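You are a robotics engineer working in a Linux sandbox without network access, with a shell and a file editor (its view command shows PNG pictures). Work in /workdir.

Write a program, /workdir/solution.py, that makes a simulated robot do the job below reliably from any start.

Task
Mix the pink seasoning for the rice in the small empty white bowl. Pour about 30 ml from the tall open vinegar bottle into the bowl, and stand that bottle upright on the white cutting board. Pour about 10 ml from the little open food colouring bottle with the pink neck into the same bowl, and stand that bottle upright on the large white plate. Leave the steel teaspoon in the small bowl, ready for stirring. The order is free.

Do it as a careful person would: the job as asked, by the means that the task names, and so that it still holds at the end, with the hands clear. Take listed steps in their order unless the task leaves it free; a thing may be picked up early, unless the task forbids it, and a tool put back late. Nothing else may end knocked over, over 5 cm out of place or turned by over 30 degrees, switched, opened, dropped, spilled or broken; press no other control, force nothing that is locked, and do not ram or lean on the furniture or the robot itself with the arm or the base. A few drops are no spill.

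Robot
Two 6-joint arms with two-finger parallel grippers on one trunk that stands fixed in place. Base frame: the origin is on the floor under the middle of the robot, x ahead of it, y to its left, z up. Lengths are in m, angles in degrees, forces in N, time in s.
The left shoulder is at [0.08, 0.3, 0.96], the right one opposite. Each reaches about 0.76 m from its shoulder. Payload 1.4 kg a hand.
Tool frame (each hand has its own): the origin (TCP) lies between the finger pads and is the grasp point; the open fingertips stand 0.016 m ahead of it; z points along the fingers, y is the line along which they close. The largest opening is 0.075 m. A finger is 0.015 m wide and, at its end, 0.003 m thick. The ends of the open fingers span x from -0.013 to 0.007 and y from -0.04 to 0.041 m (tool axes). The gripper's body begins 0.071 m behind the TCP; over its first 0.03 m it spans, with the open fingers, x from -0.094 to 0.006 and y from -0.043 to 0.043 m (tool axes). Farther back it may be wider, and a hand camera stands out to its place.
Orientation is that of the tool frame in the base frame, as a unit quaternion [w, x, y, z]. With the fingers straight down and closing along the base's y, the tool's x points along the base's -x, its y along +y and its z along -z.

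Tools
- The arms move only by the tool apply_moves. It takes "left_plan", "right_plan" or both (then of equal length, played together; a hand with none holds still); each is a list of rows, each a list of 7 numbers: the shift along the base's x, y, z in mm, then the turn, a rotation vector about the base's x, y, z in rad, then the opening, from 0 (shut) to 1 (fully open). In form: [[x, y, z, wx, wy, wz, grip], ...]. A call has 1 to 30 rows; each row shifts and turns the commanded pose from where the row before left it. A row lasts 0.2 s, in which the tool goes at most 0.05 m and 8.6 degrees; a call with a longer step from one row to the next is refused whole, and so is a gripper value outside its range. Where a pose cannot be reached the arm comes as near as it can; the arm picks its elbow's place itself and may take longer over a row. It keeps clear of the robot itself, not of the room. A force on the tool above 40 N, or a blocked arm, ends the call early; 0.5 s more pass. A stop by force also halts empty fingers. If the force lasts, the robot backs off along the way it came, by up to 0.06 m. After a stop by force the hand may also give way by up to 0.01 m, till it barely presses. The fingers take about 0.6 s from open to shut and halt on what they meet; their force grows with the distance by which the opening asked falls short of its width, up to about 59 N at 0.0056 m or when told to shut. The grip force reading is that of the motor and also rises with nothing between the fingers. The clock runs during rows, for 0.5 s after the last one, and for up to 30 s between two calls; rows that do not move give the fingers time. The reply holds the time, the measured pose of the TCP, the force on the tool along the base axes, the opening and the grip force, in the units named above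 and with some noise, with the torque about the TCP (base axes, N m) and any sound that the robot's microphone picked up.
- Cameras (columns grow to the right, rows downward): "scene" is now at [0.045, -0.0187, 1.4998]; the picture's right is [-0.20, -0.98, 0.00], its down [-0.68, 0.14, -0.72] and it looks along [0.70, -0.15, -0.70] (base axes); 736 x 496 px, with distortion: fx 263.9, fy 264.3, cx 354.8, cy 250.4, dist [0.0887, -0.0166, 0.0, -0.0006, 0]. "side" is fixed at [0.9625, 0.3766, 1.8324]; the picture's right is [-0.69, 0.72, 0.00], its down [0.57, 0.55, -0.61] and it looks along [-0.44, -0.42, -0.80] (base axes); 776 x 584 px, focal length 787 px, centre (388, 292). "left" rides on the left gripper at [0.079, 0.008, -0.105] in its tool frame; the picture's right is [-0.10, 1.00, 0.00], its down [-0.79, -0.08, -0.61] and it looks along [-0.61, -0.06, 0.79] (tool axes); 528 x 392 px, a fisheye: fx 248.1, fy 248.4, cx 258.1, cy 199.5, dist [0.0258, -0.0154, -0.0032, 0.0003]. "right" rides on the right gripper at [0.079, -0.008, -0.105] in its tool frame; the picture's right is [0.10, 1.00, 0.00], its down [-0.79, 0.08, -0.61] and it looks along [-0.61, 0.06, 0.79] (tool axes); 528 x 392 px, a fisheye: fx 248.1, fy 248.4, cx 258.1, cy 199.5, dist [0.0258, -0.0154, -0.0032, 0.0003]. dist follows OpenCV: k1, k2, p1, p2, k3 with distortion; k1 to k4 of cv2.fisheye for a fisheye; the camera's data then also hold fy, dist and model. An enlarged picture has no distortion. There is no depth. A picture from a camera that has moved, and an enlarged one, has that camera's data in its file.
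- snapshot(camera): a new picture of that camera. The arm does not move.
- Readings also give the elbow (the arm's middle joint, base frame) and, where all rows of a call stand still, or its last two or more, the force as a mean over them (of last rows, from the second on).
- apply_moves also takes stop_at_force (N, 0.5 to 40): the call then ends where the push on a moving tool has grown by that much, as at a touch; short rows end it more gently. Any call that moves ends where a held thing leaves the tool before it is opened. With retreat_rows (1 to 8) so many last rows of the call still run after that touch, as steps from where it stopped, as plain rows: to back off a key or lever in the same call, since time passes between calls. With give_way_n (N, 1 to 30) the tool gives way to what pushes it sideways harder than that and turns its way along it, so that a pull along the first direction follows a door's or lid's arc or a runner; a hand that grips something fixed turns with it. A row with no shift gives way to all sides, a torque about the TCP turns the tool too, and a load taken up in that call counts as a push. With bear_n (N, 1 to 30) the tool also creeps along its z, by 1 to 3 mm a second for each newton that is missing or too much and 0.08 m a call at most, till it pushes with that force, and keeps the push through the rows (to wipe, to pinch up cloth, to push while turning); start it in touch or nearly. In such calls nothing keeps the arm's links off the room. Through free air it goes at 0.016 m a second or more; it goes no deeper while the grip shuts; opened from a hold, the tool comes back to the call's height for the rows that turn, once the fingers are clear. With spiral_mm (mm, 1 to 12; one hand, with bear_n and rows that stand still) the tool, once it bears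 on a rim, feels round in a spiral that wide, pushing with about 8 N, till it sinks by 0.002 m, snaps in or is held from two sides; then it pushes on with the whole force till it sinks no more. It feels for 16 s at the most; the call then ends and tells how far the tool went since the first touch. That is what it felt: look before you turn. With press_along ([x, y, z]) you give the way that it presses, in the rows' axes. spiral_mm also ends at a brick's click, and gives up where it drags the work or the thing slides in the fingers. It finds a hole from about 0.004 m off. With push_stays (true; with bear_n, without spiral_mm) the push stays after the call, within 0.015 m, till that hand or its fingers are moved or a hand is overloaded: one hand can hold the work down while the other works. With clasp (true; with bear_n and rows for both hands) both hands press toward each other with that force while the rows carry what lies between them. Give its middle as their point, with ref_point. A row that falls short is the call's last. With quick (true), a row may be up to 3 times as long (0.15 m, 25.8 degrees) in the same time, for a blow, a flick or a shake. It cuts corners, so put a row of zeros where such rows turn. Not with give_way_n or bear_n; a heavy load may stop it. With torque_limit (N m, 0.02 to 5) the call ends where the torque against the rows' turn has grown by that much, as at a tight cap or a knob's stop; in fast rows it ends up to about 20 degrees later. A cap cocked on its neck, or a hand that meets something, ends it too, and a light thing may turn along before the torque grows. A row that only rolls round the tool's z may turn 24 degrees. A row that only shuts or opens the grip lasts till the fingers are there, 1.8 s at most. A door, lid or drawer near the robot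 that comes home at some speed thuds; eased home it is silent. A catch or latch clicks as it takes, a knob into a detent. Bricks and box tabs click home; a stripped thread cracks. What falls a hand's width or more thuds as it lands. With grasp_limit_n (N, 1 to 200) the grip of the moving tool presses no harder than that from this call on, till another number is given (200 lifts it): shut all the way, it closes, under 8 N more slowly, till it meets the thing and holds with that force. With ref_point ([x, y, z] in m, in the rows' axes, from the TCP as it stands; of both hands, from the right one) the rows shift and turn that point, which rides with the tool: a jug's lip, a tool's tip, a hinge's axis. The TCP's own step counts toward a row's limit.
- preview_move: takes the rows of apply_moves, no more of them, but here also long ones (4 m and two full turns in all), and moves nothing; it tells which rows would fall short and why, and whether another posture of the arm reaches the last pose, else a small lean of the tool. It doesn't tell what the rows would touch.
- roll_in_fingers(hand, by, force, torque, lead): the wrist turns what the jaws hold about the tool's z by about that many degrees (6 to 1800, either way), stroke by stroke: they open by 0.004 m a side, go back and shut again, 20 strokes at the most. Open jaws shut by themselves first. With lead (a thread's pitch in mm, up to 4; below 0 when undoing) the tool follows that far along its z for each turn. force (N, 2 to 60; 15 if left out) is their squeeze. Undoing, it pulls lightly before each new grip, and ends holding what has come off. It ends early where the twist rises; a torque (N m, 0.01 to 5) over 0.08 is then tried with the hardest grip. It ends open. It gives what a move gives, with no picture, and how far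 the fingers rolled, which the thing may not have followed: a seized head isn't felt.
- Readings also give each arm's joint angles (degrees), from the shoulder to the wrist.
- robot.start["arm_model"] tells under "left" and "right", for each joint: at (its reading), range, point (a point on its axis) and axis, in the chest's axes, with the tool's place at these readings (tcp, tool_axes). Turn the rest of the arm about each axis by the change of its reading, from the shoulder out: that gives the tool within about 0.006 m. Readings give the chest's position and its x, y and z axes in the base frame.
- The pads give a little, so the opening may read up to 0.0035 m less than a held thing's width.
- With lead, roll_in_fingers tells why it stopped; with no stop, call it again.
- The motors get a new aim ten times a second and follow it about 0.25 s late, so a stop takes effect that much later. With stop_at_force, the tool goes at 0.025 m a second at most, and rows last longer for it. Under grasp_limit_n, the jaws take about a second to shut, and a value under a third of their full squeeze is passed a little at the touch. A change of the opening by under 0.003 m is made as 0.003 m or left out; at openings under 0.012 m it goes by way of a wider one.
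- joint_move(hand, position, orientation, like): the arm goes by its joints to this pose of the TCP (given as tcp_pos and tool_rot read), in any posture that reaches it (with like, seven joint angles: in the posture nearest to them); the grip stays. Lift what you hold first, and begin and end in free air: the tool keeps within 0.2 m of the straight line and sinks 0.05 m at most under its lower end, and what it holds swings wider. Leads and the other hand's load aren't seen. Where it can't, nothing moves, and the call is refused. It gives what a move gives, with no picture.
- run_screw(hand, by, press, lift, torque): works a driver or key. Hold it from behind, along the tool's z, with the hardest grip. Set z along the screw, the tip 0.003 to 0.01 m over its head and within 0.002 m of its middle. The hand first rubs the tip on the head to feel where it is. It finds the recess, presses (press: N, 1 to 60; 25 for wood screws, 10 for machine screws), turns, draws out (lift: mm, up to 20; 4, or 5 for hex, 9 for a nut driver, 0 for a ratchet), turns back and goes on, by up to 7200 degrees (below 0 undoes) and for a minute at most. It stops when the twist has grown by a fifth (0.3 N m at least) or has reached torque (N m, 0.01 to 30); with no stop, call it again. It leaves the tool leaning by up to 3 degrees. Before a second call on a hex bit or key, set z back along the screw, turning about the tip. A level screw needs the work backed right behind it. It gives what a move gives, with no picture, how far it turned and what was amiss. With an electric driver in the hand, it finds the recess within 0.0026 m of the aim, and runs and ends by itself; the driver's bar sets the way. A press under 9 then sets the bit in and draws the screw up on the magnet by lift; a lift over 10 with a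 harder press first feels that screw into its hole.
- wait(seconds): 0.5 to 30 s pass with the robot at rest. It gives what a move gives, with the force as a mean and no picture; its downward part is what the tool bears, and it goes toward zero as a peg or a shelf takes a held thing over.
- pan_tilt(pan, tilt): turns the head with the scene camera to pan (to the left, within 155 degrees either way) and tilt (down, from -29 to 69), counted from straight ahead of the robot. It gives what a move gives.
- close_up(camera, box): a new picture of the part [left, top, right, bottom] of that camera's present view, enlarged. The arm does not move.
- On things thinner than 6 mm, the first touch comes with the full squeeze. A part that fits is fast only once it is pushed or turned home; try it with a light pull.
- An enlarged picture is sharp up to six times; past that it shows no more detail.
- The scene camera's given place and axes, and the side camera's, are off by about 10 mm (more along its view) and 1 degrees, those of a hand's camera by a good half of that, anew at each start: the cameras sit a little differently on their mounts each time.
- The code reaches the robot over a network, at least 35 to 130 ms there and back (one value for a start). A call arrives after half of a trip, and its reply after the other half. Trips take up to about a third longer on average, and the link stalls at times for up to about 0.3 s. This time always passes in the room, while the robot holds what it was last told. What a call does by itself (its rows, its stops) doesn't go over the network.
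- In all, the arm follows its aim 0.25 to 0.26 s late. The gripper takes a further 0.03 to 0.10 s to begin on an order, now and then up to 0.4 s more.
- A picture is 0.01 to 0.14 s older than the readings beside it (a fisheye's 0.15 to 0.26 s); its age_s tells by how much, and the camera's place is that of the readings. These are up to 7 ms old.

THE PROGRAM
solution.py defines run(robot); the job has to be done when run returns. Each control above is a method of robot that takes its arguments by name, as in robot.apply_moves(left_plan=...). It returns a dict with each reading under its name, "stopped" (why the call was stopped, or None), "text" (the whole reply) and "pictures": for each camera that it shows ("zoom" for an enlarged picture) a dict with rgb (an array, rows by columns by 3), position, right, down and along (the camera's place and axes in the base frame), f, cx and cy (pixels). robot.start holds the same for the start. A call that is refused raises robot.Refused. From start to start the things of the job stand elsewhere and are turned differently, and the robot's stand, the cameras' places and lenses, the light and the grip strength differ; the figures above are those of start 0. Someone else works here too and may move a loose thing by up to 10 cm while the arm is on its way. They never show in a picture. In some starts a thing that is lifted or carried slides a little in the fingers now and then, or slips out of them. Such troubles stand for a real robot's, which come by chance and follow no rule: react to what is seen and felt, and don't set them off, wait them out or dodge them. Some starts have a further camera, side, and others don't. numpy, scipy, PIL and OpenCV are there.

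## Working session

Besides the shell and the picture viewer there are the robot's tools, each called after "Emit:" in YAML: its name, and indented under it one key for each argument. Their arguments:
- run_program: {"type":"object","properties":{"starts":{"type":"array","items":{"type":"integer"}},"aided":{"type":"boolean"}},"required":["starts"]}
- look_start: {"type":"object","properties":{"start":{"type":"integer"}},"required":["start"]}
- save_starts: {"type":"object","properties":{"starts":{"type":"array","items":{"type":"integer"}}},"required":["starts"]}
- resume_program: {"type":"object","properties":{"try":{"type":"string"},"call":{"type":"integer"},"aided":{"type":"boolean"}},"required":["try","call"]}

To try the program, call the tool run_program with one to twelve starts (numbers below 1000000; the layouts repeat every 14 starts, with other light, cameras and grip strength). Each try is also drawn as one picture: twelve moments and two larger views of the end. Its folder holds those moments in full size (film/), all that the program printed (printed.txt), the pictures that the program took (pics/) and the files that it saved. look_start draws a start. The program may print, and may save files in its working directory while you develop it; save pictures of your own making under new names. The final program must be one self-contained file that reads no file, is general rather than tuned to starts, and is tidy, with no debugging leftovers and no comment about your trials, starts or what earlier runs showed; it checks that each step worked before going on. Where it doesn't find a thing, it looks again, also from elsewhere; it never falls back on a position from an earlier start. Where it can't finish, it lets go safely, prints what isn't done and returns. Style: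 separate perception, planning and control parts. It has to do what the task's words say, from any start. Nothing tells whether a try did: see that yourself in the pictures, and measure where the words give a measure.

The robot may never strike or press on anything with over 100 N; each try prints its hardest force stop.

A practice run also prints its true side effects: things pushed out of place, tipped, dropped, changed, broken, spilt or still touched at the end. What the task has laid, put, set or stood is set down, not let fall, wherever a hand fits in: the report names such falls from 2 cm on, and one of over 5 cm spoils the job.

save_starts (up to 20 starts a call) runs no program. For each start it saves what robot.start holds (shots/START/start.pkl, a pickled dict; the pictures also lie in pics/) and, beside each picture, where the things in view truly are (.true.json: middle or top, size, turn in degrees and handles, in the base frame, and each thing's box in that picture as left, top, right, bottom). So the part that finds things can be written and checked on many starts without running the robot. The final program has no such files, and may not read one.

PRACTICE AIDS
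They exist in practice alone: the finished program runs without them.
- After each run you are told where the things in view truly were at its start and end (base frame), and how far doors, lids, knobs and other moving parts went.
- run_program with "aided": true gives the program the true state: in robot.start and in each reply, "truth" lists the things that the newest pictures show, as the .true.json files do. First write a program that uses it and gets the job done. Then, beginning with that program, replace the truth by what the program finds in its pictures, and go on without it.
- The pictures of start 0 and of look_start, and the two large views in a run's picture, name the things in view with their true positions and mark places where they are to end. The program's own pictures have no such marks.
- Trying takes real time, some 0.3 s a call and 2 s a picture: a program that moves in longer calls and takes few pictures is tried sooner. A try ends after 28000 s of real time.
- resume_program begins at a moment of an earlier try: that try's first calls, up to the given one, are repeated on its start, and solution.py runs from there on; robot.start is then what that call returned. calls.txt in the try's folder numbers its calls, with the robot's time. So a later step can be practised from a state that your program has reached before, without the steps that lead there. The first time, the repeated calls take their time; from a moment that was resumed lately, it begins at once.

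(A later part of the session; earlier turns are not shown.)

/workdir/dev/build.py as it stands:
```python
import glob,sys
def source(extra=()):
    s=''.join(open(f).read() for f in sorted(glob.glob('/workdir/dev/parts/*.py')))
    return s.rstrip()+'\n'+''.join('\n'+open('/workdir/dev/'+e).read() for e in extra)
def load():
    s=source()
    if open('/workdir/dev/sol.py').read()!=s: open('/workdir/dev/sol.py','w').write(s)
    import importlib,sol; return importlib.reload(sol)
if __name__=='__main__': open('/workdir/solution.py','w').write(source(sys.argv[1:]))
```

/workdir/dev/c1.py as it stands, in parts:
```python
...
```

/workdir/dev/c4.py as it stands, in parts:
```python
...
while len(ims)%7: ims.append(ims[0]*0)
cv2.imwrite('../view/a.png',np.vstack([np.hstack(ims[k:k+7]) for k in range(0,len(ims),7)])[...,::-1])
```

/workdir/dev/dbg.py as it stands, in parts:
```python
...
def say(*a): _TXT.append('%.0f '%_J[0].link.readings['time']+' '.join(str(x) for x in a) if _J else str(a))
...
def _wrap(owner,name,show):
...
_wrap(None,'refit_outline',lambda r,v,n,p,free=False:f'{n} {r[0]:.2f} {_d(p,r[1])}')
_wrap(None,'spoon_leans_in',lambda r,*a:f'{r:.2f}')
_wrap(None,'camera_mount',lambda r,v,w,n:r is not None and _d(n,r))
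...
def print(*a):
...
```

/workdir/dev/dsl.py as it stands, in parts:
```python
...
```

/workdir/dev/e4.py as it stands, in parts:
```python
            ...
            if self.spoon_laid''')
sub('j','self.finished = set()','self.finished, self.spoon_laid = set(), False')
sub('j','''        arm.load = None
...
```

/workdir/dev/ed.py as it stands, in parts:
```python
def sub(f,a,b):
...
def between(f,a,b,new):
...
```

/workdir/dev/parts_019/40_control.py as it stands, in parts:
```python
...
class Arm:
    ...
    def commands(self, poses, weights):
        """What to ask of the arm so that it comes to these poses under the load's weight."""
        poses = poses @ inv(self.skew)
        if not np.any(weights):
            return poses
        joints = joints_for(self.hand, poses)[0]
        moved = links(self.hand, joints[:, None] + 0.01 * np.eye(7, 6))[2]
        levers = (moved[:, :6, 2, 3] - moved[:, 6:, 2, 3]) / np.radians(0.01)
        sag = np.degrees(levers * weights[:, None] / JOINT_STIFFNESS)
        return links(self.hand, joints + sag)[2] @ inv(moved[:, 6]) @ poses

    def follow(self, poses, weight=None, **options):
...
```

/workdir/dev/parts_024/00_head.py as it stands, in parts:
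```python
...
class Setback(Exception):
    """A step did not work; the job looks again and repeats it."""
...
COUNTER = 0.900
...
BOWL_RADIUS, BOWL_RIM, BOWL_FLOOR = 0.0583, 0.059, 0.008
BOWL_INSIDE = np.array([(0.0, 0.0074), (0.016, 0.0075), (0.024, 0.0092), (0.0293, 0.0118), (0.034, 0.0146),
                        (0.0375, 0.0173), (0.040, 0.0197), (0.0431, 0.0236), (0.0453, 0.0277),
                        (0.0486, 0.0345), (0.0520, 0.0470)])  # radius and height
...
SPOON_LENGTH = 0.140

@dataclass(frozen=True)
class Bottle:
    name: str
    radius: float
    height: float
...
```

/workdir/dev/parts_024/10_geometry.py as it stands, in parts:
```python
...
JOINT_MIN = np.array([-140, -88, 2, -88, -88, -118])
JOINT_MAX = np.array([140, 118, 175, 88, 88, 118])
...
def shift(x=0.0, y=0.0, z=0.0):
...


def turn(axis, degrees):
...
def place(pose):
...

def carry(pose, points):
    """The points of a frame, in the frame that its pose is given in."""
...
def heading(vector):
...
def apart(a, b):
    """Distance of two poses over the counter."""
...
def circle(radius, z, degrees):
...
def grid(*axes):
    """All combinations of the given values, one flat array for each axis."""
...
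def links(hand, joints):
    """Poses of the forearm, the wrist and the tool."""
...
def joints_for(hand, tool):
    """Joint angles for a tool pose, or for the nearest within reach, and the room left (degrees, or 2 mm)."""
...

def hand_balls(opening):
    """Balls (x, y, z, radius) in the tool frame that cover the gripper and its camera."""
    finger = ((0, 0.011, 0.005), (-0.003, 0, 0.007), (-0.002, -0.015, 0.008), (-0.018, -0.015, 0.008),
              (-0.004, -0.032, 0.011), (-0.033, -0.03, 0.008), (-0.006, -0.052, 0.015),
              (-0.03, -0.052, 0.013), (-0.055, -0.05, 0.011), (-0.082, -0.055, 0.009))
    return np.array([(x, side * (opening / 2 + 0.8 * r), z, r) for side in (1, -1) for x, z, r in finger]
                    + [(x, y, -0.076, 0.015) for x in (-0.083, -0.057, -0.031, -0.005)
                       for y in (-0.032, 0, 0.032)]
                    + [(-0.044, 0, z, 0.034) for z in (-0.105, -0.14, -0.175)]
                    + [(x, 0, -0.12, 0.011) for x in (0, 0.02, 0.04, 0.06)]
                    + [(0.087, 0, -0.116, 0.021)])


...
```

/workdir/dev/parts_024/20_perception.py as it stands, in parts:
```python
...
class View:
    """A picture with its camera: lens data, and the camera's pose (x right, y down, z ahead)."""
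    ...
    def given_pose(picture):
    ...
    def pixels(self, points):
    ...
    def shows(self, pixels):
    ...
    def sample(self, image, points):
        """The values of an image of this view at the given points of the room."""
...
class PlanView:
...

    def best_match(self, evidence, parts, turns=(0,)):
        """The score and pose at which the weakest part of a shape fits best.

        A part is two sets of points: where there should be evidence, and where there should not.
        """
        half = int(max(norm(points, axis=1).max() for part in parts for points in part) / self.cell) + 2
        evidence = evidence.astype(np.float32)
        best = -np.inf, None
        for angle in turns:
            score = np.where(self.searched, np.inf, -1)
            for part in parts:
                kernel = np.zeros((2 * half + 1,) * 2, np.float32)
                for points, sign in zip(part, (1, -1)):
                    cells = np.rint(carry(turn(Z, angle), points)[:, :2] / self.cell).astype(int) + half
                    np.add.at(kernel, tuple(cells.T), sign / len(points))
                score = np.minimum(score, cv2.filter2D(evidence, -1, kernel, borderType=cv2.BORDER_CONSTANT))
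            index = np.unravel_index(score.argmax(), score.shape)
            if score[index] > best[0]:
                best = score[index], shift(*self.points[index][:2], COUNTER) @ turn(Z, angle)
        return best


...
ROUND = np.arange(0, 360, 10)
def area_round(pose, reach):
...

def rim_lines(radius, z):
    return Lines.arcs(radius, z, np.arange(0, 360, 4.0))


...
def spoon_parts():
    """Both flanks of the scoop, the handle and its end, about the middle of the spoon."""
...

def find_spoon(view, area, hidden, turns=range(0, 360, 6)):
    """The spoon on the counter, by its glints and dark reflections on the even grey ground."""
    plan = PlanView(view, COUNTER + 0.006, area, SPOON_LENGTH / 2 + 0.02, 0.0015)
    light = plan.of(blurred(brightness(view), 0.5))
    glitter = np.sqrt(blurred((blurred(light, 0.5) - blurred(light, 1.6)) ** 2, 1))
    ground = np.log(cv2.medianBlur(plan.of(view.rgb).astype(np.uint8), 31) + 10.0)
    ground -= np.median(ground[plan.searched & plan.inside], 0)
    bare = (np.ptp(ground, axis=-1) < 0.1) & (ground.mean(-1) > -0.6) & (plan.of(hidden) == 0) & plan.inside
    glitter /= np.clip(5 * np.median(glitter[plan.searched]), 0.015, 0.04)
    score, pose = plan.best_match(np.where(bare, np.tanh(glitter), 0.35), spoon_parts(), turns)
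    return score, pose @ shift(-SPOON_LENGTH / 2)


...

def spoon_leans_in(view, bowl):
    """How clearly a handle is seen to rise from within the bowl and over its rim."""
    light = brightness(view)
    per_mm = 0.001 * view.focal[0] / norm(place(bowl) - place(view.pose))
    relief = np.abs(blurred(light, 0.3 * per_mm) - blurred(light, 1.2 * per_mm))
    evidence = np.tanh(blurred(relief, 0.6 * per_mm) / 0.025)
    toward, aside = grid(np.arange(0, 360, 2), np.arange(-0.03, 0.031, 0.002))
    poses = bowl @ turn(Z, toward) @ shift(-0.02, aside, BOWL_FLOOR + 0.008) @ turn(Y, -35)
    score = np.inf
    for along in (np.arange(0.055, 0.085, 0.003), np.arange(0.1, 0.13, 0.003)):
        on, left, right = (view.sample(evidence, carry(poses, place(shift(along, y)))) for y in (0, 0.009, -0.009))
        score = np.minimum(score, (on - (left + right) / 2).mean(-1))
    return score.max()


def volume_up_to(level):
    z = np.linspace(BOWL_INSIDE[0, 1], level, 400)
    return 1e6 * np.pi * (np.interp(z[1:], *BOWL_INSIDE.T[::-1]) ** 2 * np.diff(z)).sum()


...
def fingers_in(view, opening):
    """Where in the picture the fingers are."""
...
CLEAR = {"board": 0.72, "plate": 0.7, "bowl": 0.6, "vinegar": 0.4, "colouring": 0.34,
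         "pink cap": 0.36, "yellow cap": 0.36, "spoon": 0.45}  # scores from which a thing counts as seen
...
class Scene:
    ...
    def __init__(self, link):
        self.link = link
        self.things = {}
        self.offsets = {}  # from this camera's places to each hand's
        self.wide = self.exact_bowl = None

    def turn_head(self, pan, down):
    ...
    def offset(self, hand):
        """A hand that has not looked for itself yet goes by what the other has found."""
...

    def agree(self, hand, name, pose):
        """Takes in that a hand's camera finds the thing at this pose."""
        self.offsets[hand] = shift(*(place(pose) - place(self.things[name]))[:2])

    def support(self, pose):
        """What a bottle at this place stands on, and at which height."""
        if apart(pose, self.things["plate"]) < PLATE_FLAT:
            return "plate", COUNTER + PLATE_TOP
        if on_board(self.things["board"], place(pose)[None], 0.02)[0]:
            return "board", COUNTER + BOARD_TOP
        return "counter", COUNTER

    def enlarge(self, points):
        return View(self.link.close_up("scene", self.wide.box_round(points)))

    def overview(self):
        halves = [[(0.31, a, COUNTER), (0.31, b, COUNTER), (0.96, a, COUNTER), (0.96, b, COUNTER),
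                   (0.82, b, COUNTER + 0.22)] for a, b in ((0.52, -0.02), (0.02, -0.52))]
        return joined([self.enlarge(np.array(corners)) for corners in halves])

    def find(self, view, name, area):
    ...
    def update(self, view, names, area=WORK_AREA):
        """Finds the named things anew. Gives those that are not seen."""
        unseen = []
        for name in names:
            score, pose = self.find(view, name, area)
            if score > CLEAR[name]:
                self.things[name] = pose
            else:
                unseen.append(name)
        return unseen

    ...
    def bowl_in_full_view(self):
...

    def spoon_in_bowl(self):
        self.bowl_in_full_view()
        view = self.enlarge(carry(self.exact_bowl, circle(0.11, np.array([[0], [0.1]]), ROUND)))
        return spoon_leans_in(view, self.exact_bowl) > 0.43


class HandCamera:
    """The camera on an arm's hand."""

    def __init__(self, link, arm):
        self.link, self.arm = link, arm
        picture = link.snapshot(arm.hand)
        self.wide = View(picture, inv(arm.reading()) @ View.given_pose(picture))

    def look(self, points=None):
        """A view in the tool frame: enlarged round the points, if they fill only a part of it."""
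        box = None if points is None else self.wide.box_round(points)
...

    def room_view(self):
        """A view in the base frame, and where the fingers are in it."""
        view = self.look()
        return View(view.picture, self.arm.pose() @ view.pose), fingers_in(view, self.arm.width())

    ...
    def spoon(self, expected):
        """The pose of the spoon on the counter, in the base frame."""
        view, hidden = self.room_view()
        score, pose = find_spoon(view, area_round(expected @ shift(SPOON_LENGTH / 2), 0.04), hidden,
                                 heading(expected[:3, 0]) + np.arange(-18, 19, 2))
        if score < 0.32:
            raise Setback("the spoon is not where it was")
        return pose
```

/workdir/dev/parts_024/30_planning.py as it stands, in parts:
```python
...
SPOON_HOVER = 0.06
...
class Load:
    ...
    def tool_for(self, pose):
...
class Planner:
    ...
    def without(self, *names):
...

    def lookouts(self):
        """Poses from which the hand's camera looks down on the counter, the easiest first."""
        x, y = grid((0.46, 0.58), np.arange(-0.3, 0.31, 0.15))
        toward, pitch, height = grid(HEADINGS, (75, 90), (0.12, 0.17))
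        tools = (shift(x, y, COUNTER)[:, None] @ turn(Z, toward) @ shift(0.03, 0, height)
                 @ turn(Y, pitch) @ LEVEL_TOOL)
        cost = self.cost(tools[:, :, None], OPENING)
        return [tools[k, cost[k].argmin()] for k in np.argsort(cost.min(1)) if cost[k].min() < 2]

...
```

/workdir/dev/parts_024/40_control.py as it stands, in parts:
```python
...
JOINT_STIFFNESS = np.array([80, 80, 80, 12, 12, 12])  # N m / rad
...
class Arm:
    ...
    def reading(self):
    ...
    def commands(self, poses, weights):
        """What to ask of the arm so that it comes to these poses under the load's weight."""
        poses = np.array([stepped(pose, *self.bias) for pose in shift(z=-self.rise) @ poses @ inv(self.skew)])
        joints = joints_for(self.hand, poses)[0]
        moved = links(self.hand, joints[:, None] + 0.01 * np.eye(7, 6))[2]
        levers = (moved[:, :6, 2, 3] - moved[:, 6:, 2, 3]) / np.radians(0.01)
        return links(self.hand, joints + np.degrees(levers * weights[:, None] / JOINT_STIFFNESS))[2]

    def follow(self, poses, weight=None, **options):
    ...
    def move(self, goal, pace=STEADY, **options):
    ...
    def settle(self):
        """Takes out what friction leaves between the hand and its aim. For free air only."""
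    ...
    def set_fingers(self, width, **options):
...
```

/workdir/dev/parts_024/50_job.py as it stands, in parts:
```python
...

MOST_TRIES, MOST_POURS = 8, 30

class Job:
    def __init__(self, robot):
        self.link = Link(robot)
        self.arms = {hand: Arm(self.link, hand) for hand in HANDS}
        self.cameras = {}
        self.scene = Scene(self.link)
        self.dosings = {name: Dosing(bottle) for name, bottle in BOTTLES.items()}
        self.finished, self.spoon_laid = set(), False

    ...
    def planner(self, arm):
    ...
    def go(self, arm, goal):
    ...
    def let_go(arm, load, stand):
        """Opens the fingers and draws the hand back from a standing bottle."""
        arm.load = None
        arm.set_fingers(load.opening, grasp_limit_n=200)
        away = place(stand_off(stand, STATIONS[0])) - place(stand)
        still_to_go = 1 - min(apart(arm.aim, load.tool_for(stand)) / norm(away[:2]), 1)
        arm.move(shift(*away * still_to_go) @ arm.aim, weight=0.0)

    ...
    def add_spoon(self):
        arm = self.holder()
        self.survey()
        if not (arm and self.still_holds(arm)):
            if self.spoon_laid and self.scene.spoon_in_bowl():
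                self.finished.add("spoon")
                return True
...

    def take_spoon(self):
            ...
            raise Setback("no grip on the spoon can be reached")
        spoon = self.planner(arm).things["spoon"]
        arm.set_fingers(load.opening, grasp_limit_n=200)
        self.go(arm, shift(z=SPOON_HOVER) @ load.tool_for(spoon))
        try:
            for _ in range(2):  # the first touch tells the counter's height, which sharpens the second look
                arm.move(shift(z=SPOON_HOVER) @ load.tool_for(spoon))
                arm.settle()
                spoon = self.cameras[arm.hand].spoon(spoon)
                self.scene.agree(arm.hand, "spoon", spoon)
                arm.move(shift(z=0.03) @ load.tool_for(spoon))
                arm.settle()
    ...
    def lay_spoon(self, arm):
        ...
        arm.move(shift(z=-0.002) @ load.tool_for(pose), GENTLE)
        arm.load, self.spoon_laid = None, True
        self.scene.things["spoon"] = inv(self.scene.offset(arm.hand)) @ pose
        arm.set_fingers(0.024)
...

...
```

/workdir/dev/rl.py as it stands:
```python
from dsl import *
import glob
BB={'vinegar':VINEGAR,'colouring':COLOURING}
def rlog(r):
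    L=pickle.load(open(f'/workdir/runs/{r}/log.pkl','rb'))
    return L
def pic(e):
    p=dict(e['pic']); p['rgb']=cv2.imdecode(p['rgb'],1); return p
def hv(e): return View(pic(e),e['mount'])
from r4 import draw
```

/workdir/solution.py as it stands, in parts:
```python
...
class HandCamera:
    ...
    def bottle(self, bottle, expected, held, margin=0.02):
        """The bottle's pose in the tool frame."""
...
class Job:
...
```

```bash
cd /workdir/dev; cat > e30.py <<'E'
from ed import *
between('v','def spoon_leans_in','def volume_up_to','''def pool_covered(view, bowl):
    """The part of the dark pool's middle in which something bright is seen."""
    level, green = 0.02, view.rgb[..., 1]
    x, y = grid(*[np.arange(-0.032, 0.0321, 0.001)] * 2)
    points = place(shift(x, y, level))[np.hypot(x, y) < 0.032]
    eye = carry(inv(bowl), place(view.pose)[None])[0]
    at_rim = points + (eye - points) * (BOWL_RIM - level) / (eye[2] - level)
    in_sight = points[norm(at_rim[:, :2], axis=-1) < BOWL_RADIUS - 0.008]
    wall = np.median(view.sample(green, carry(bowl, circle(*BOWL_INSIDE[-1], ROUND))))
    return (view.sample(green, carry(bowl, in_sight)) > 0.45 * wall).mean()


''')
between('v','    def spoon_in_bowl','\n\nclass HandCamera','''    def spoon_in_bowl(self):
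        view = self.bowl_in_full_view()
        return pool_covered(view, self.exact_bowl) > 0.04
''')
between('v','    def agree','    def support','''    def agree(self, hand, name, pose):
        """Takes in that a hand's camera finds the thing at this pose.

        Well off its expected place it may have been moved, so this camera has to see it as well.
        """
        self.sightings[name] = hand, pose
        known = middle_of(name, self.things[name])
        if apart(middle_of(name, pose), self.offset(hand) @ known) > 0.015:
            score, now = self.find(self.overview(), name, area_round(known, 0.04))
            if score < CLEAR[name] or apart(middle_of(name, now), known) > 0.008:
                raise Setback(f"the {name} is not quite where it was expected")
        self.match_sighting(name)

    def match_sighting(self, name):
        if name in self.sightings:
            hand, pose = self.sightings.pop(name)
            self.offsets[hand] = shift(*place(middle_of(name, pose) - middle_of(name, self.things[name]))[:2])

''')
sub('v','''        self.offsets = {}  # from this camera's places to each hand's
''','''        self.offsets = {}    # from this camera's places to each hand's
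        self.sightings = {}  # what a hand's camera has found and this one has yet to confirm
''')
sub('v','''                self.things[name] = pose
            else:''','''                self.things[name] = pose
                self.match_sighting(name)
            else:''')
sub('v','''def rim_lines(''','''def middle_of(name, pose):
    return pose @ shift(SPOON_LENGTH / 2) if name == "spoon" else pose


def rim_lines(''')
sub('v','area_round(expected @ shift(SPOON_LENGTH / 2), 0.04)','area_round(middle_of("spoon", expected), 0.045)')
sub('v','if score < 0.32:','if score < 0.38:')
sub('p','''    def lookouts(self):''','''    def spoon_lookout(self, load, camera):
        """A pose near the grip, in the spoon's frame, from which the hand's camera sees the whole spoon."""
        along, up = grid(np.arange(-0.06, 0.061, 0.01), SPOON_HOVER + np.arange(0, 0.061, 0.015))
        poses = load.tool_for(shift(along, 0, up))
        ends = carry(inv(poses), place(shift(np.array([-0.03, SPOON_LENGTH + 0.03]))))
        cut_off = ~camera.shows(camera.pixels(ends)).all(-1)
        cost = self.without("spoon").cost((self.things["spoon"] @ poses)[:, None], load.opening, low_tips=True)
        return poses[np.argmin(cost + 6 * cut_off + 200 * along ** 2 + 20 * up)]

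    def lookouts(self):''')
sub('c','''        return links(self.hand, joints + np.degrees(levers * weights[:, None] / JOINT_STIFFNESS))[2]
''','''        sag = np.degrees(levers * weights[:, None] / JOINT_STIFFNESS)
        return links(self.hand, np.clip(joints + sag, JOINT_MIN, JOINT_MAX))[2]
''')
sub('j','''        spoon = self.planner(arm).things["spoon"]
        arm.set_fingers(load.opening, grasp_limit_n=200)
        self.go(arm, shift(z=SPOON_HOVER) @ load.tool_for(spoon))
''','''        planner, camera = self.planner(arm), self.cameras[arm.hand]
        spoon, lookout = planner.things["spoon"], planner.spoon_lookout(load, camera.wide)
        arm.set_fingers(load.opening, grasp_limit_n=200)
        self.go(arm, spoon @ lookout)
''')
sub('j','''                arm.move(shift(z=SPOON_HOVER) @ load.tool_for(spoon))
                arm.settle()
                spoon = self.cameras[arm.hand].spoon(spoon)
                self.scene.agree(arm.hand, "spoon", spoon)
''','''                arm.move(spoon @ lookout)
                arm.settle()
                found = camera.spoon(spoon)
                self.scene.agree(arm.hand, "spoon", found)
                spoon = found
''')
sub('j','self.spoon_laid and self.scene.spoon_in_bowl()','self.scene.spoon_in_bowl()')
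sub('j','''        arm.load, self.spoon_laid = None, True
''','''        arm.load = None
''')
sub('j','self.finished, self.spoon_laid = set(), False','self.finished = set()')
sub('j','MOST_TRIES, MOST_POURS = 8, 30','MOST_TRIES, MOST_POURS = 12, 30')
sub('dbg.py',"_wrap(None,'spoon_leans_in',","_wrap(Planner,'spoon_lookout',lambda r,p,l,c:f'{place(r@l.hold).round(3)}')\n_wrap(None,'pool_covered',")
E
python3 e30.py; python3 -c "
import pickle
p=pickle.load(open('/workdir/shots/0/start.pkl','rb'))
for j in p['arm_model']['left']['joints'] if 'joints' in p['arm_model']['left'] else [p['arm_model']['left']]: print(j)
"
```

```text
{'at': [0.3, 7.82, 0.0, 117.99, 54.93, 90.39, -0.27], 'range': [[-148.0, 173.0], [-88.0, 118.0], [0.0, 0.0], [2.0, 175.0], [-88.0, 88.0], [2.0, 178.0], [-118.0, 118.0]], 'point': [[0.06, 0.3, -0.0409], [0.08, 0.2999, 0.0], [0.08, 0.2999, 0.0], [0.1159, 0.2997, 0.2615], [0.3497, 0.2984, 0.1668], [0.3883, 0.2983, 0.0923], [0.3483, 0.2987, 0.0575]], 'axis': [[0.0, 0.0, -1.0], [0.0053, 1.0, 0.0], [0.0, 0.0, 0.0], [0.0053, 1.0, 0.0], [0.0053, 1.0, 0.0], [0.9999, -0.0053, -0.013], [0.013, -0.0068, 0.9999]], 'slides': [False, False, False, False, False, False, False], 'tcp': [0.3026, 0.3, -0.0729], 'tool_axes': [[-0.9999, 0.01, 0.013], [0.0101, 0.9999, 0.0067], [-0.013, 0.0068, -0.9999]]}
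```

```bash
cd /workdir/dev; cat > e31.py <<'E'
from ed import *
sub('g','''def hand_balls(''','''def within_reach(hand, tools):
    """The nearest poses that the arm can take; they give up a little of their turn to keep their place."""
    for _ in range(4):
        reached = links(hand, np.clip(joints_for(hand, tools)[0], JOINT_MIN + 1, JOINT_MAX - 1))[2]
        tools = shift(*(place(tools) - place(reached)).T) @ reached
    return reached


def hand_balls(''')
sub('c','''        return links(self.hand, np.clip(joints + sag, JOINT_MIN, JOINT_MAX))[2]
''','''        return within_reach(self.hand, links(self.hand, joints + sag)[2])
''')
E
python3 e31.py; cat > c6.py <<'E'
from dsl import *
rng=np.random.default_rng(0)
for j,v in((3,93),(3,-93),(4,93),(5,123),(2,-3)):
    q=np.c_[rng.uniform(-40,40,2000),rng.uniform(10,70,2000),rng.uniform(25,110,2000),rng.uniform(-50,60,2000),rng.uniform(-50,50,2000),rng.uniform(-90,90,2000)]
    q[:,j]=v
    t=links('left',q)[2]; ok=(np.abs(joints_for('left',t)[0]-q).max(-1)<.1)&(place(t)[:,2]>.9); t=t[ok]
    if not len(t): continue
    r=within_reach('left',t)
    print(j,v,len(t),np.percentile(norm(place(r)-place(t),axis=-1)*1000,[50,90,99]),np.percentile(np.degrees(Rotation.from_matrix((inv(r)@t)[:,:3,:3]).magnitude()),[50,90,99]))
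E
python3 c6.py
```

```text
3 93 1362 [0.    0.497 2.199] [ 6.     8.309 10.416]
3 -93 1954 [0.054 4.601 7.436] [ 7.654 19.627 25.508]
5 123 1467 [0.    0.    2.165] [6.    6.199 6.477]
```

```bash
cd /workdir/dev; cat > fake.py <<'E'
# ---- test layer: the program's belief is put off, as if the thing had been moved ----
_FAKED=set(); _rng=np.random.default_rng()
def _fake(j,name):
    if name in _FAKED: return
    _FAKED.add(name); d=circle(_rng.uniform(.025,.04),0,_rng.choice([90,-90])+_rng.uniform(-30,30))
    j.scene.things[name]=shift(*d)@j.scene.things[name]; say('FAKE',name,d.round(3))
_pe=plan_errand
def plan_errand(planners,bottle,to_pour):
    j=_J[0]; _fake(j,bottle.name)
    return _pe({h:j.planner(a) for h,a in j.arms.items()},bottle,to_pour)
_ts=Job.take_spoon
def _take(j): _fake(j,'spoon'); return _ts(j)
Job.take_spoon=_take
E
python3 build.py dbg.py fake.py; python3 -c "import ast;ast.parse(open('/workdir/solution.py').read())"
```

```text
(no output)
```

Emit:
run_program:
  starts: [39,33,41,34]

```text
start 39: the program ran to its end; ended at 572 s after 348 calls; force stops 0; side effects: none; picture: runs/025_start39/film.png
truly, at the start (base frame, m): rice vinegar bottle middle [0.574, -0.292, 0.999], turned 67.0 degrees; small rice bowl middle [0.528, 0.059, 0.93], turned 39.0 degrees; board top [0.765, 0.08, 0.911], turned -88.0 degrees; food colouring bottle middle [0.383, 0.19, 0.943], turned -17.0 degrees; serving plate top [0.52, 0.32, 0.906], turned -90.0 degrees; teaspoon middle [0.39, 0.041, 0.907], turned 111.0 degrees; vinegar cap middle [0.5, -0.3, 0.908], turned -90.0 degrees; serving plate middle [0.52, 0.32, 0.91], turned -90.0 degrees; right unit drawer middle [0.577, -0.2, 0.78], slid to 0.0 (shut 0.0, open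 0.475); colouring cap middle [0.6, 0.43, 0.908], turned -90.0 degrees; right middle cupboard door middle [0.379, 0.276, 0.51], turned to 0.0 degrees (shut 0.0, open 108.0)
truly, at the end (base frame, m): rice vinegar bottle middle [0.732, 0.15, 1.01], turned 131.0 degrees; small rice bowl middle [0.528, 0.059, 0.93], turned 39.0 degrees; board top [0.765, 0.08, 0.911], turned -88.0 degrees; food colouring bottle middle [0.532, 0.32, 0.949], turned -2.0 degrees; serving plate top [0.52, 0.32, 0.906], turned -90.0 degrees; teaspoon middle [0.56, 0.043, 0.95], turned 134.0 degrees
truly, parts that move: right unit drawer slides from 0 (shut) to 475 (open) mm: 0 at the start, 0 to 0 on the way, 0 at the end; right middle cupboard door turns from 0 (shut) to 108 (open) degrees: 0 at the start, 0 to 0 on the way, 0 at the end; lunch box catch turns from 0 (shut) to 100 (open) degrees: 0 at the start, 0 to 0 on the way, 0 at the end; lunch box lid turns from 0 (shut) to 105 (open) degrees: -0 at the start, -0 to -0 on the way, -0 at the end
Trying again: the colouring is not quite where it was expected
Trying again: the vinegar is not quite where it was expected
Trying again: the spoon is not where it was
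Trying again: the spoon is not quite where it was expected
col 81.5:3.3 83.7:4.2 85.8:8.9 86.3:8.8 86.9:10.0 = 9.9
vin . . . . . . . . . 89.1:8.0 90.0:17.2 90.3:27.5 90.1:30.6 = 31.3

start 33: the program ran to its end; ended at 744 s after 372 calls; force stops 0; side effects: none; picture: runs/025_start33/film.png
truly, at the start (base frame, m): rice vinegar bottle middle [0.44, -0.271, 0.999], turned 11.0 degrees; small rice bowl middle [0.537, -0.008, 0.93], turned -87.0 degrees; board top [0.765, 0.03, 0.911], turned -88.0 degrees; food colouring bottle middle [0.579, 0.129, 0.943], turned 61.0 degrees; serving plate top [0.52, 0.27, 0.906], turned -90.0 degrees; teaspoon middle [0.393, -0.082, 0.907], turned -143.0 degrees; vinegar cap middle [0.5, -0.35, 0.908], turned -90.0 degrees; serving plate middle [0.52, 0.27, 0.91], turned -90.0 degrees; colouring cap middle [0.6, 0.38, 0.908], turned -90.0 degrees; right unit drawer middle [0.577, -0.25, 0.78], slid to 0.0 (shut 0.0, open 0.475); right middle cupboard door middle [0.379, 0.226, 0.51], turned to 0.0 degrees (shut 0.0, open 108.0)
truly, at the end (base frame, m): rice vinegar bottle middle [0.707, 0.068, 1.01], turned 41.0 degrees; small rice bowl middle [0.537, -0.008, 0.93], turned -87.0 degrees; board top [0.765, 0.03, 0.911], turned -89.0 degrees; food colouring bottle middle [0.519, 0.269, 0.949], turned 62.0 degrees; serving plate top [0.52, 0.27, 0.906], turned -90.0 degrees; teaspoon middle [0.393, -0.082, 0.907], turned -143.0 degrees
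truly, parts that move: right unit drawer slides from 0 (shut) to 475 (open) mm: 0 at the start, 0 to 0 on the way, 0 at the end; right middle cupboard door turns from 0 (shut) to 108 (open) degrees: 0 at the start, 0 to 0 on the way, 0 at the end
Trying again: the colouring is not quite where it was expected
Trying again: the vinegar is not quite where it was expected
Trying again: the spoon is not where it was
Trying again: the spoon is not where it was
Trying again: the spoon is not where it was
Trying again: the spoon is not where it was
Trying again: the spoon is not where it was
Trying again: the spoon is not where it was
Trying again: the spoon is not where it was
Trying again: the spoon is not where it was
Trying again: the spoon is not where it was
Trying again: the spoon is not where it was
Trying again: the spoon is not where it was
Trying again: the spoon is not where it was
Giving up: add_spoon did not work
NOT done: spoon in the bowl
col . . . 88.3:3.8 90.2:7.9 90.9:9.1 91.6:10.0 = 9.8
vin . . . . . . . 89.7:7.1 90.4:15.4 91.2:26.9 90.3:27.6 90.9:32.1 = 32.3

start 41: the program ran to its end; ended at 498 s after 287 calls; force stops 0; side effects: none; picture: runs/025_start41/film.png
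truly, at the start (base frame, m): rice vinegar bottle middle [0.384, -0.239, 0.999], turned 55.0 degrees; small rice bowl middle [0.527, -0.084, 0.93], turned -21.0 degrees; board top [0.765, 0.03, 0.911], turned -88.0 degrees; food colouring bottle middle [0.574, 0.077, 0.943], turned 134.0 degrees; serving plate top [0.52, 0.27, 0.906], turned -90.0 degrees; teaspoon middle [0.392, -0.083, 0.907], turned 90.0 degrees; vinegar cap middle [0.5, -0.35, 0.908], turned -90.0 degrees; serving plate middle [0.52, 0.27, 0.91], turned -90.0 degrees; colouring cap middle [0.6, 0.38, 0.908], turned -90.0 degrees; right unit drawer middle [0.577, -0.25, 0.78], slid to 0.0 (shut 0.0, open 0.475); right middle cupboard door middle [0.379, 0.226, 0.51], turned to 0.0 degrees (shut 0.0, open 108.0)
truly, at the end (base frame, m): rice vinegar bottle middle [0.695, 0.071, 1.01], turned 94.0 degrees; small rice bowl middle [0.527, -0.084, 0.93], turned -21.0 degrees; board top [0.765, 0.03, 0.911], turned -89.0 degrees; food colouring bottle middle [0.522, 0.264, 0.949], turned 129.0 degrees; serving plate top [0.52, 0.27, 0.906], turned -90.0 degrees; teaspoon middle [0.558, -0.07, 0.949], turned -173.0 degrees
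truly, parts that move: right unit drawer slides from 0 (shut) to 475 (open) mm: 0 at the start, 0 to 0 on the way, 0 at the end; right middle cupboard door turns from 0 (shut) to 108 (open) degrees: 0 at the start, 0 to 0 on the way, 0 at the end
Trying again: the colouring is not quite where it was expected
Trying again: the vinegar is not quite where it was expected
Trying again: the spoon is not where it was
col . . . . . 91.3:7.4 92.3:8.6 93.1:9.7 = 9.6
vin . . . . . 85.5:2.1 86.3:3.7 87.6:13.6 87.9:23.7 87.4:27.0 88.1:31.6 = 31.4

start 34: the program ran to its end; ended at 475 s after 283 calls; force stops 0; side effects: none; picture: runs/025_start34/film.png
truly, at the start (base frame, m): rice vinegar bottle middle [0.582, -0.207, 0.999], turned -82.0 degrees; small rice bowl middle [0.521, -0.063, 0.93], turned 21.0 degrees; board top [0.765, 0.03, 0.911], turned -88.0 degrees; food colouring bottle middle [0.563, 0.077, 0.943], turned -152.0 degrees; serving plate top [0.428, 0.366, 0.906], turned 75.0 degrees; teaspoon middle [0.385, 0.074, 0.907], turned 97.0 degrees; vinegar cap middle [0.5, -0.35, 0.908], turned -90.0 degrees; serving plate middle [0.428, 0.366, 0.91], turned 75.0 degrees; right unit drawer middle [0.577, -0.25, 0.78], slid to 0.0 (shut 0.0, open 0.475); colouring cap middle [0.6, 0.38, 0.908], turned -90.0 degrees
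truly, at the end (base frame, m): rice vinegar bottle middle [0.69, -0.078, 1.01], turned -72.0 degrees; small rice bowl middle [0.521, -0.063, 0.93], turned 21.0 degrees; board top [0.765, 0.03, 0.911], turned -88.0 degrees; food colouring bottle middle [0.429, 0.352, 0.949], turned -99.0 degrees; serving plate top [0.428, 0.366, 0.906], turned 75.0 degrees; teaspoon middle [0.556, -0.084, 0.952], turned 141.0 degrees; serving plate middle [0.428, 0.366, 0.91], turned 75.0 degrees; vinegar cap middle [0.5, -0.35, 0.908], turned -90.0 degrees
truly, parts that move: right unit drawer slides from 0 (shut) to 475 (open) mm: 0 at the start, 0 to 0 on the way, 0 at the end; lunch box catch turns from 0 (shut) to 100 (open) degrees: 0 at the start, 0 to 0 on the way, 0 at the end; lunch box lid turns from 0 (shut) to 105 (open) degrees: -0 at the start, -0 to -0 on the way, -0 at the end; right middle cupboard door turns from 0 (shut) to 108 (open) degrees: 0 at the start, 0 to 0 on the way, 0 at the end
Trying again: the colouring is not quite where it was expected
Trying again: the vinegar is not quite where it was expected
Trying again: the spoon is not quite where it was expected
col . . . 87.7:4.2 89.7:8.3 90.8:9.4 = 9.3
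vin . . . . . . 88.0:8.3 87.8:12.4 88.9:23.5 88.5:22.8 88.1:28.5 = 28.6
```

```bash
cd /workdir/dev; for s in 33 39 41 34; do echo == $s; sed -n '/FAKE spoon/,$p' ../runs/025_start$s/dbg.txt | grep -v 'update unseen\|refit_outl' | cut -c1-170 | head -22; done; python3 c1.py 025_start33
```

```text
== 33
405 FAKE spoon [-0.012 -0.028  0.   ]
405 [244 p110] take_spoon left 4.02 (array([0.092, 0.005, 0.015]), 0.036)
405 [244 p110] take_spoon right 1.45 (array([0.09 , 0.   , 0.015]), 0.036)
405 [244 p110] spoon_lookout [-0.06  0.    0.06]
431 [248 p111] find_spoon 0.33 [ 0.388 -0.089  0.9  ] 34 None
434 PRINT Trying again: the spoon is not where it was
438 [252 p113] find_spoon 0.53 [ 0.396 -0.076  0.9  ] 42 None
438 [253 p114] pool_covered 0.00
438 [255 p116] find_spoon 0.53 [ 0.396 -0.076  0.9  ] 42 None
438 [255 p116] take_spoon left 3.80 (array([0.092, 0.003, 0.015]), 0.036)
438 [255 p116] take_spoon right 1.66 (array([0.09 , 0.   , 0.015]), 0.036)
438 [255 p116] spoon_lookout [-0.06  0.    0.06]
458 [259 p117] find_spoon 0.32 [ 0.386 -0.09   0.9  ] 36 None
461 PRINT Trying again: the spoon is not where it was
466 [263 p119] find_spoon 0.54 [ 0.396 -0.076  0.9  ] 42 None
466 [264 p120] pool_covered 0.00
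466 [266 p122] find_spoon 0.53 [ 0.396 -0.076  0.9  ] 42 None
466 [266 p122] take_spoon left 3.80 (array([0.092, 0.003, 0.015]), 0.036)
466 [266 p122] take_spoon right 1.66 (array([0.09 , 0.   , 0.015]), 0.036)
466 [266 p122] spoon_lookout [-0.06  0.    0.06]
486 [270 p123] find_spoon 0.28 [ 0.391 -0.089  0.9  ] 38 None
488 PRINT Trying again: the spoon is not where it was
== 39
430 FAKE spoon [0.01  0.024 0.   ]
430 [280 p122] take_spoon left 1.98 (array([ 0.09 , -0.002,  0.015]), 0.036)
430 [280 p122] take_spoon right 3.68 (array([ 0.096, -0.002,  0.016]), 0.036)
430 [280 p122] spoon_lookout [-0.06 -0.    0.06]
458 [286 p123] find_spoon 0.22 [0.395 0.06  0.9  ] -64 None
461 PRINT Trying again: the spoon is not where it was
467 [290 p125] find_spoon 0.62 [0.398 0.038 0.9  ] -72 None
467 [291 p126] pool_covered 0.00
467 [293 p128] find_spoon 0.62 [0.398 0.038 0.9  ] -72 None
467 [293 p128] take_spoon left 1.71 (array([0.09 , 0.   , 0.015]), 0.036)
467 [293 p128] take_spoon right 3.06 (array([ 0.094, -0.002,  0.016]), 0.036)
467 [293 p128] spoon_lookout [-0.06  0.    0.06]
487 [298 p129] find_spoon 0.61 [0.396 0.032 0.9  ] -68 None
487 [300 p131] find_spoon 0.58 [0.397 0.04  0.9  ] -72 None
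487 [300 p131] agree left [-2. -6.  0.] rise 12 skew [0. 0. 0.] [-1.7 -4.   1.7]
493 [303 p131] lower_to_touch True [ 2. -2. 12.]
497 [307 p132] find_spoon 0.78 [0.393 0.05  0.9  ] -70 None
497 [309 p134] find_spoon 0.51 [0.41  0.047 0.9  ] -48 None
500 PRINT Trying again: the spoon is not quite where it was expected
506 [313 p136] find_spoon 0.62 [0.398 0.038 0.9  ] -72 None
506 [314 p137] pool_covered 0.00
506 [316 p139] find_spoon 0.61 [0.398 0.038 0.9  ] -72 None
== 41
394 FAKE spoon [0.014 0.033 0.   ]
394 [242 p111] take_spoon left 3.25 (array([ 0.09 , -0.003,  0.015]), 0.036)
394 [242 p111] take_spoon right 2.69 (array([ 0.103, -0.001,  0.014]), 0.036)
394 [242 p111] spoon_lookout [0.   0.   0.06]
422 [247 p112] find_spoon 0.27 [ 0.352 -0.048  0.9  ] -100 None
423 PRINT Trying again: the spoon is not where it was
429 [251 p114] find_spoon 0.68 [ 0.419 -0.135  0.9  ] -78 None
429 [252 p115] pool_covered 0.00
429 [254 p117] find_spoon 0.67 [ 0.419 -0.136  0.9  ] -78 None
429 [254 p117] take_spoon left 11.02 (array([ 0.087, -0.007,  0.012]), 0.036)
429 [254 p117] take_spoon right 1.79 (array([ 0.096, -0.002,  0.016]), 0.036)
429 [254 p117] spoon_lookout [-0.02 -0.    0.06]
450 [259 p118] find_spoon 0.74 [ 0.424 -0.143  0.9  ] -76 None
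450 [259 p118] agree right [ 6. -7.  0.] rise 0 skew [0. 0. 0.] [0. 0. 0.]
456 [264 p118] lower_to_touch True [ 1.  2. -1.]
459 [267 p119] find_spoon 0.69 [ 0.424 -0.143  0.9  ] -72 None
459 [267 p119] agree right [ 6. -7.  0.] rise 3 skew [0. 0. 0.] [0. 0. 0.]
466 [272 p119] lower_to_touch True [1. 2. 2.]
471 [275 p119] take_spoon w [0.0749, 0.0015]
487 [283 p120] lay_spoon w [0.0749, 0.0236]
492 [286 p122] find_spoon 0.38 [0.689 0.522 0.9  ] 84 None
492 [287 p123] pool_covered 0.26
== 34
368 FAKE spoon [0.01  0.035 0.   ]
368 [235 p107] take_spoon left 1.55 (array([0.09 , 0.   , 0.015]), 0.036)
368 [235 p107] take_spoon right 2.77 (array([ 0.12 , -0.001,  0.014]), 0.036)
368 [235 p107] spoon_lookout [-0.05  0.    0.06]
396 [241 p108] find_spoon 0.64 [0.388 0.082 0.9  ] -82 None
396 [243 p110] find_spoon 0.67 [0.371 0.071 0.9  ] -84 None
400 PRINT Trying again: the spoon is not quite where it was expected
405 [247 p112] find_spoon 0.71 [0.369 0.068 0.9  ] -84 None
405 [248 p113] pool_covered 0.00
405 [250 p115] find_spoon 0.70 [0.369 0.068 0.9  ] -84 None
405 [250 p115] take_spoon left 1.53 (array([0.09 , 0.   , 0.015]), 0.036)
405 [250 p115] take_spoon right 2.46 (array([ 0.1  , -0.002,  0.015]), 0.036)
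405 [250 p115] spoon_lookout [-0.05  0.    0.06]
426 [254 p116] find_spoon 0.74 [0.387 0.078 0.9  ] -84 None
426 [254 p116] agree left [18. 10.  0.] rise -7 skew [0. 0. 0.] [ 1.6  0.2 -2.5]
432 [259 p116] lower_to_touch True [ 2. -2. -2.]
436 [262 p117] find_spoon 0.73 [0.388 0.078 0.9  ] -84 None
436 [262 p117] agree left [19. 10.  0.] rise -5 skew [0. 0. 0.] [ 1.6  0.2 -2.5]
445 [269 p117] lower_to_touch True [ 2. -2. -2.]
450 [272 p117] take_spoon w [0.0056, 0.0747]
463 [279 p118] lay_spoon w [0.0239, 0.0747]
469 [282 p120] find_spoon 0.36 [0.669 0.5   0.9  ] 90 None
12
```

View /workdir/view/a.png

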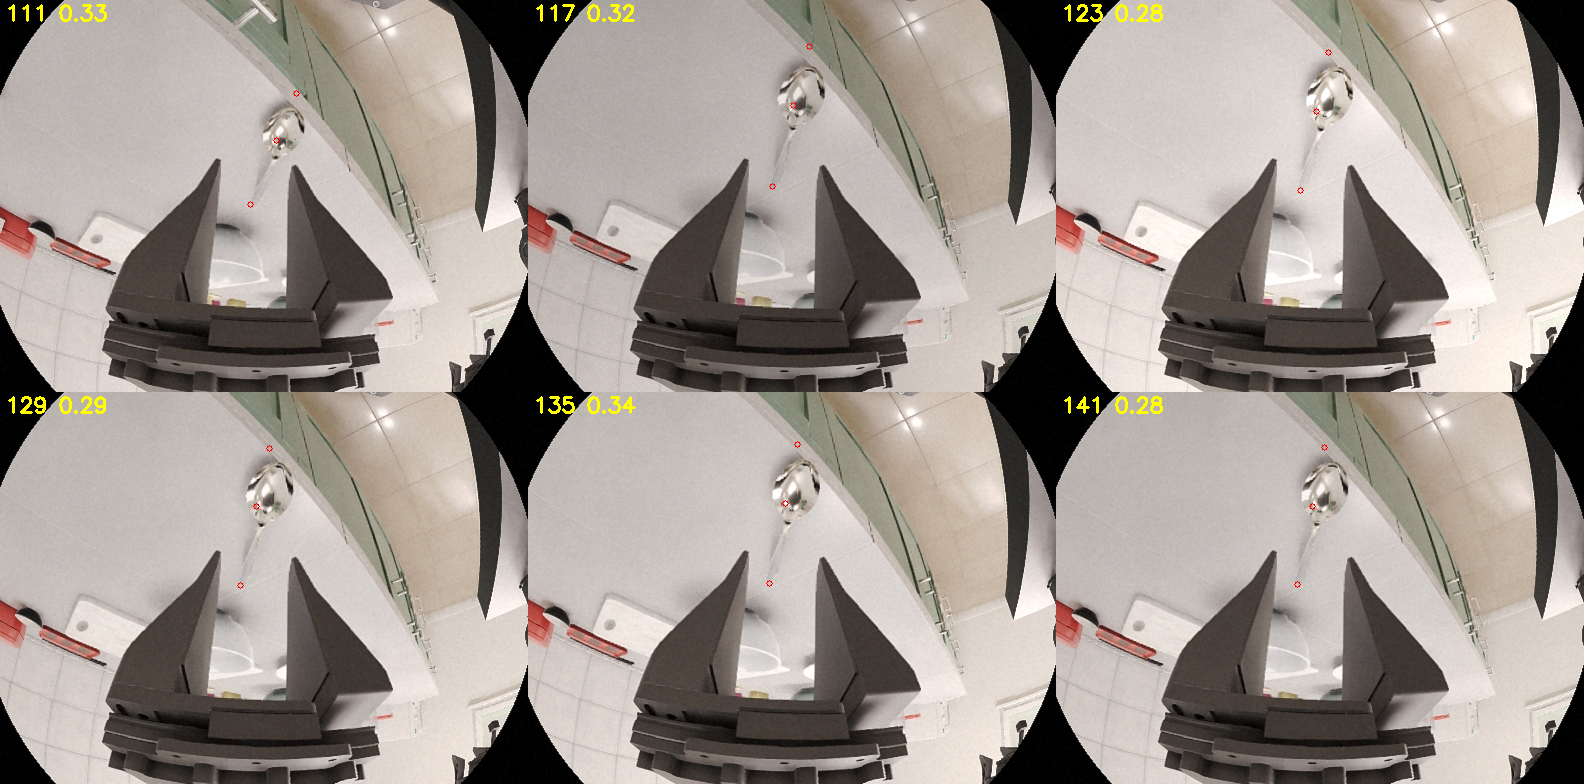

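```bash
cd /workdir/dev; cat > e32.py <<'E'
from ed import *
between('v','    def best_match','\n\n@dataclass\nclass Lines','''    def best_match(self, evidence, parts, turns=(0,), combine=np.min):
        """The score and pose at which a shape fits best; by default its weakest part counts.

        A part is two sets of points: where there should be evidence, and where there should not.
        """
        half = int(max(norm(points, axis=1).max() for part in parts for points in part) / self.cell) + 2
        evidence = evidence.astype(np.float32)
        best = -np.inf, None
        for angle in turns:
            scores = []
            for part in parts:
                kernel = np.zeros((2 * half + 1,) * 2, np.float32)
                for points, sign in zip(part, (1, -1)):
                    cells = np.rint(carry(turn(Z, angle), points)[:, :2] / self.cell).astype(int) + half
                    np.add.at(kernel, tuple(cells.T), sign / len(points))
                scores.append(cv2.filter2D(evidence, -1, kernel, borderType=cv2.BORDER_CONSTANT))
            score = np.where(self.searched, combine(scores, 0), -1)
            index = np.unravel_index(score.argmax(), score.shape)
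            if score[index] > best[0]:
                best = score[index], shift(*self.points[index][:2], COUNTER) @ turn(Z, angle)
        return best
''')
sub('v','turns=range(0, 360, 6)):','turns=range(0, 360, 6), combine=np.min):')
sub('v','spoon_parts(), turns)','spoon_parts(), turns, combine)')
E
python3 e32.py; cat > c7.py <<'E'
from rl import *
ims=[]
for r in sorted(glob.glob('/workdir/runs/02[45]_start*')):
    n=r.split('/')[-1]; L=rlog(n); o=[]; last=None
    for i,e in enumerate(L):
        if 'pose' in e and 'room_view' not in e['stack']: last=e['res'][1]
        if 'pose' in e and 'room_view' in e['stack'] and 'spoon' in e['stack'] and len(o)<4:
            v=View(pic(e),e['pose']); s,p=e['res']
            h=e['args']['camera']
            # tool frame mask
            T=reading(e,h); tv=View(pic(e),inv(T)@View.given_pose(pic(e))); hid=fingers_in(tv,e['state'][h+'_width'])
            c=middle_of('spoon',p if s>.4 else last)
            s2,p2=find_spoon(v,area_round(c,.045),hid,heading(c[:3,0])+np.arange(-18,19,2),np.mean)
            o.append(f'{s:.2f}>{s2:.2f} d{apart(middle_of("spoon",p),middle_of("spoon",p2))*1000:.0f} a{(heading(p2[:3,0])-heading(p[:3,0])+180)%360-180:.0f} |')
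            if s<.5:
                im=np.ascontiguousarray(v.rgb.astype(np.uint8))
                for q in v.pixels(carry(p2,place(shift(np.array([0,.044,.095,.14]),0,0.006)))): cv2.circle(im,tuple(int(x) for x in q),4,(255,0,0),1)
                im=im[:280,130:396].copy(); cv2.putText(im,f'{n[9:]} {s:.2f} {s2:.2f}',(5,270),0,.7,(255,255,0),2); ims.append(im)
    print(n,*o)
while len(ims)%6: ims.append(ims[0]*0)
cv2.imwrite('../view/a.png',np.vstack([np.hstack(ims[k:k+6]) for k in range(0,len(ims),6)])[...,::-1])
E
python3 c7.py
```

```text
024_start133 0.39>0.49 d6 a2 | 0.50>0.57 d6 a0 |
024_start136 0.63>0.65 d0 a0 | 0.67>0.71 d2 a2 | 0.72>0.75 d2 a2 | 0.68>0.74 d0 a0 |
024_start138 0.68>0.72 d0 a0 | 0.69>0.73 d0 a0 |
024_start32 0.63>0.57 d2 a2 | 0.65>0.68 d3 a0 |
024_start33 0.37>0.46 d3 a0 | 0.35>0.41 d2 a0 |
024_start34 0.56>0.62 d2 a2 | 0.55>0.61 d2 a0 |
024_start36 0.18>0.39 d69 a4 | 0.70>0.73 d3 a0 | 0.69>0.70 d3 a0 |
024_start37 0.54>0.66 d4 a2 | 0.58>0.71 d3 a0 |
024_start39 0.58>0.63 d7 a0 | 0.28>0.38 d21 a0 | 0.31>0.38 d64 a-6 | 0.32>0.39 d59 a-6 |
024_start41 0.61>0.71 d3 a0 | 0.66>0.74 d3 a-2 |
024_start44 0.68>0.69 d2 a0 | 0.65>0.68 d2 a0 |
024_start45 0.12>0.30 d10 a0 | 0.66>0.68 d1 a0 | 0.70>0.72 d2 a0 |
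025_start33 0.33>0.44 d2 a-2 | 0.32>0.48 d4 a-2 | 0.28>0.47 d4 a-4 | 0.29>0.46 d4 a-4 |
025_start34 0.64>0.70 d4 a0 | 0.74>0.79 d3 a0 | 0.73>0.78 d1 a0 |
025_start39 0.22>0.47 d21 a-2 | 0.61>0.64 d0 a2 | 0.78>0.81 d2 a0 | 0.71>0.78 d0 a0 |
025_start41 0.27>0.40 d4 a2 | 0.74>0.79 d0 a2 | 0.69>0.76 d2 a-2 |
```

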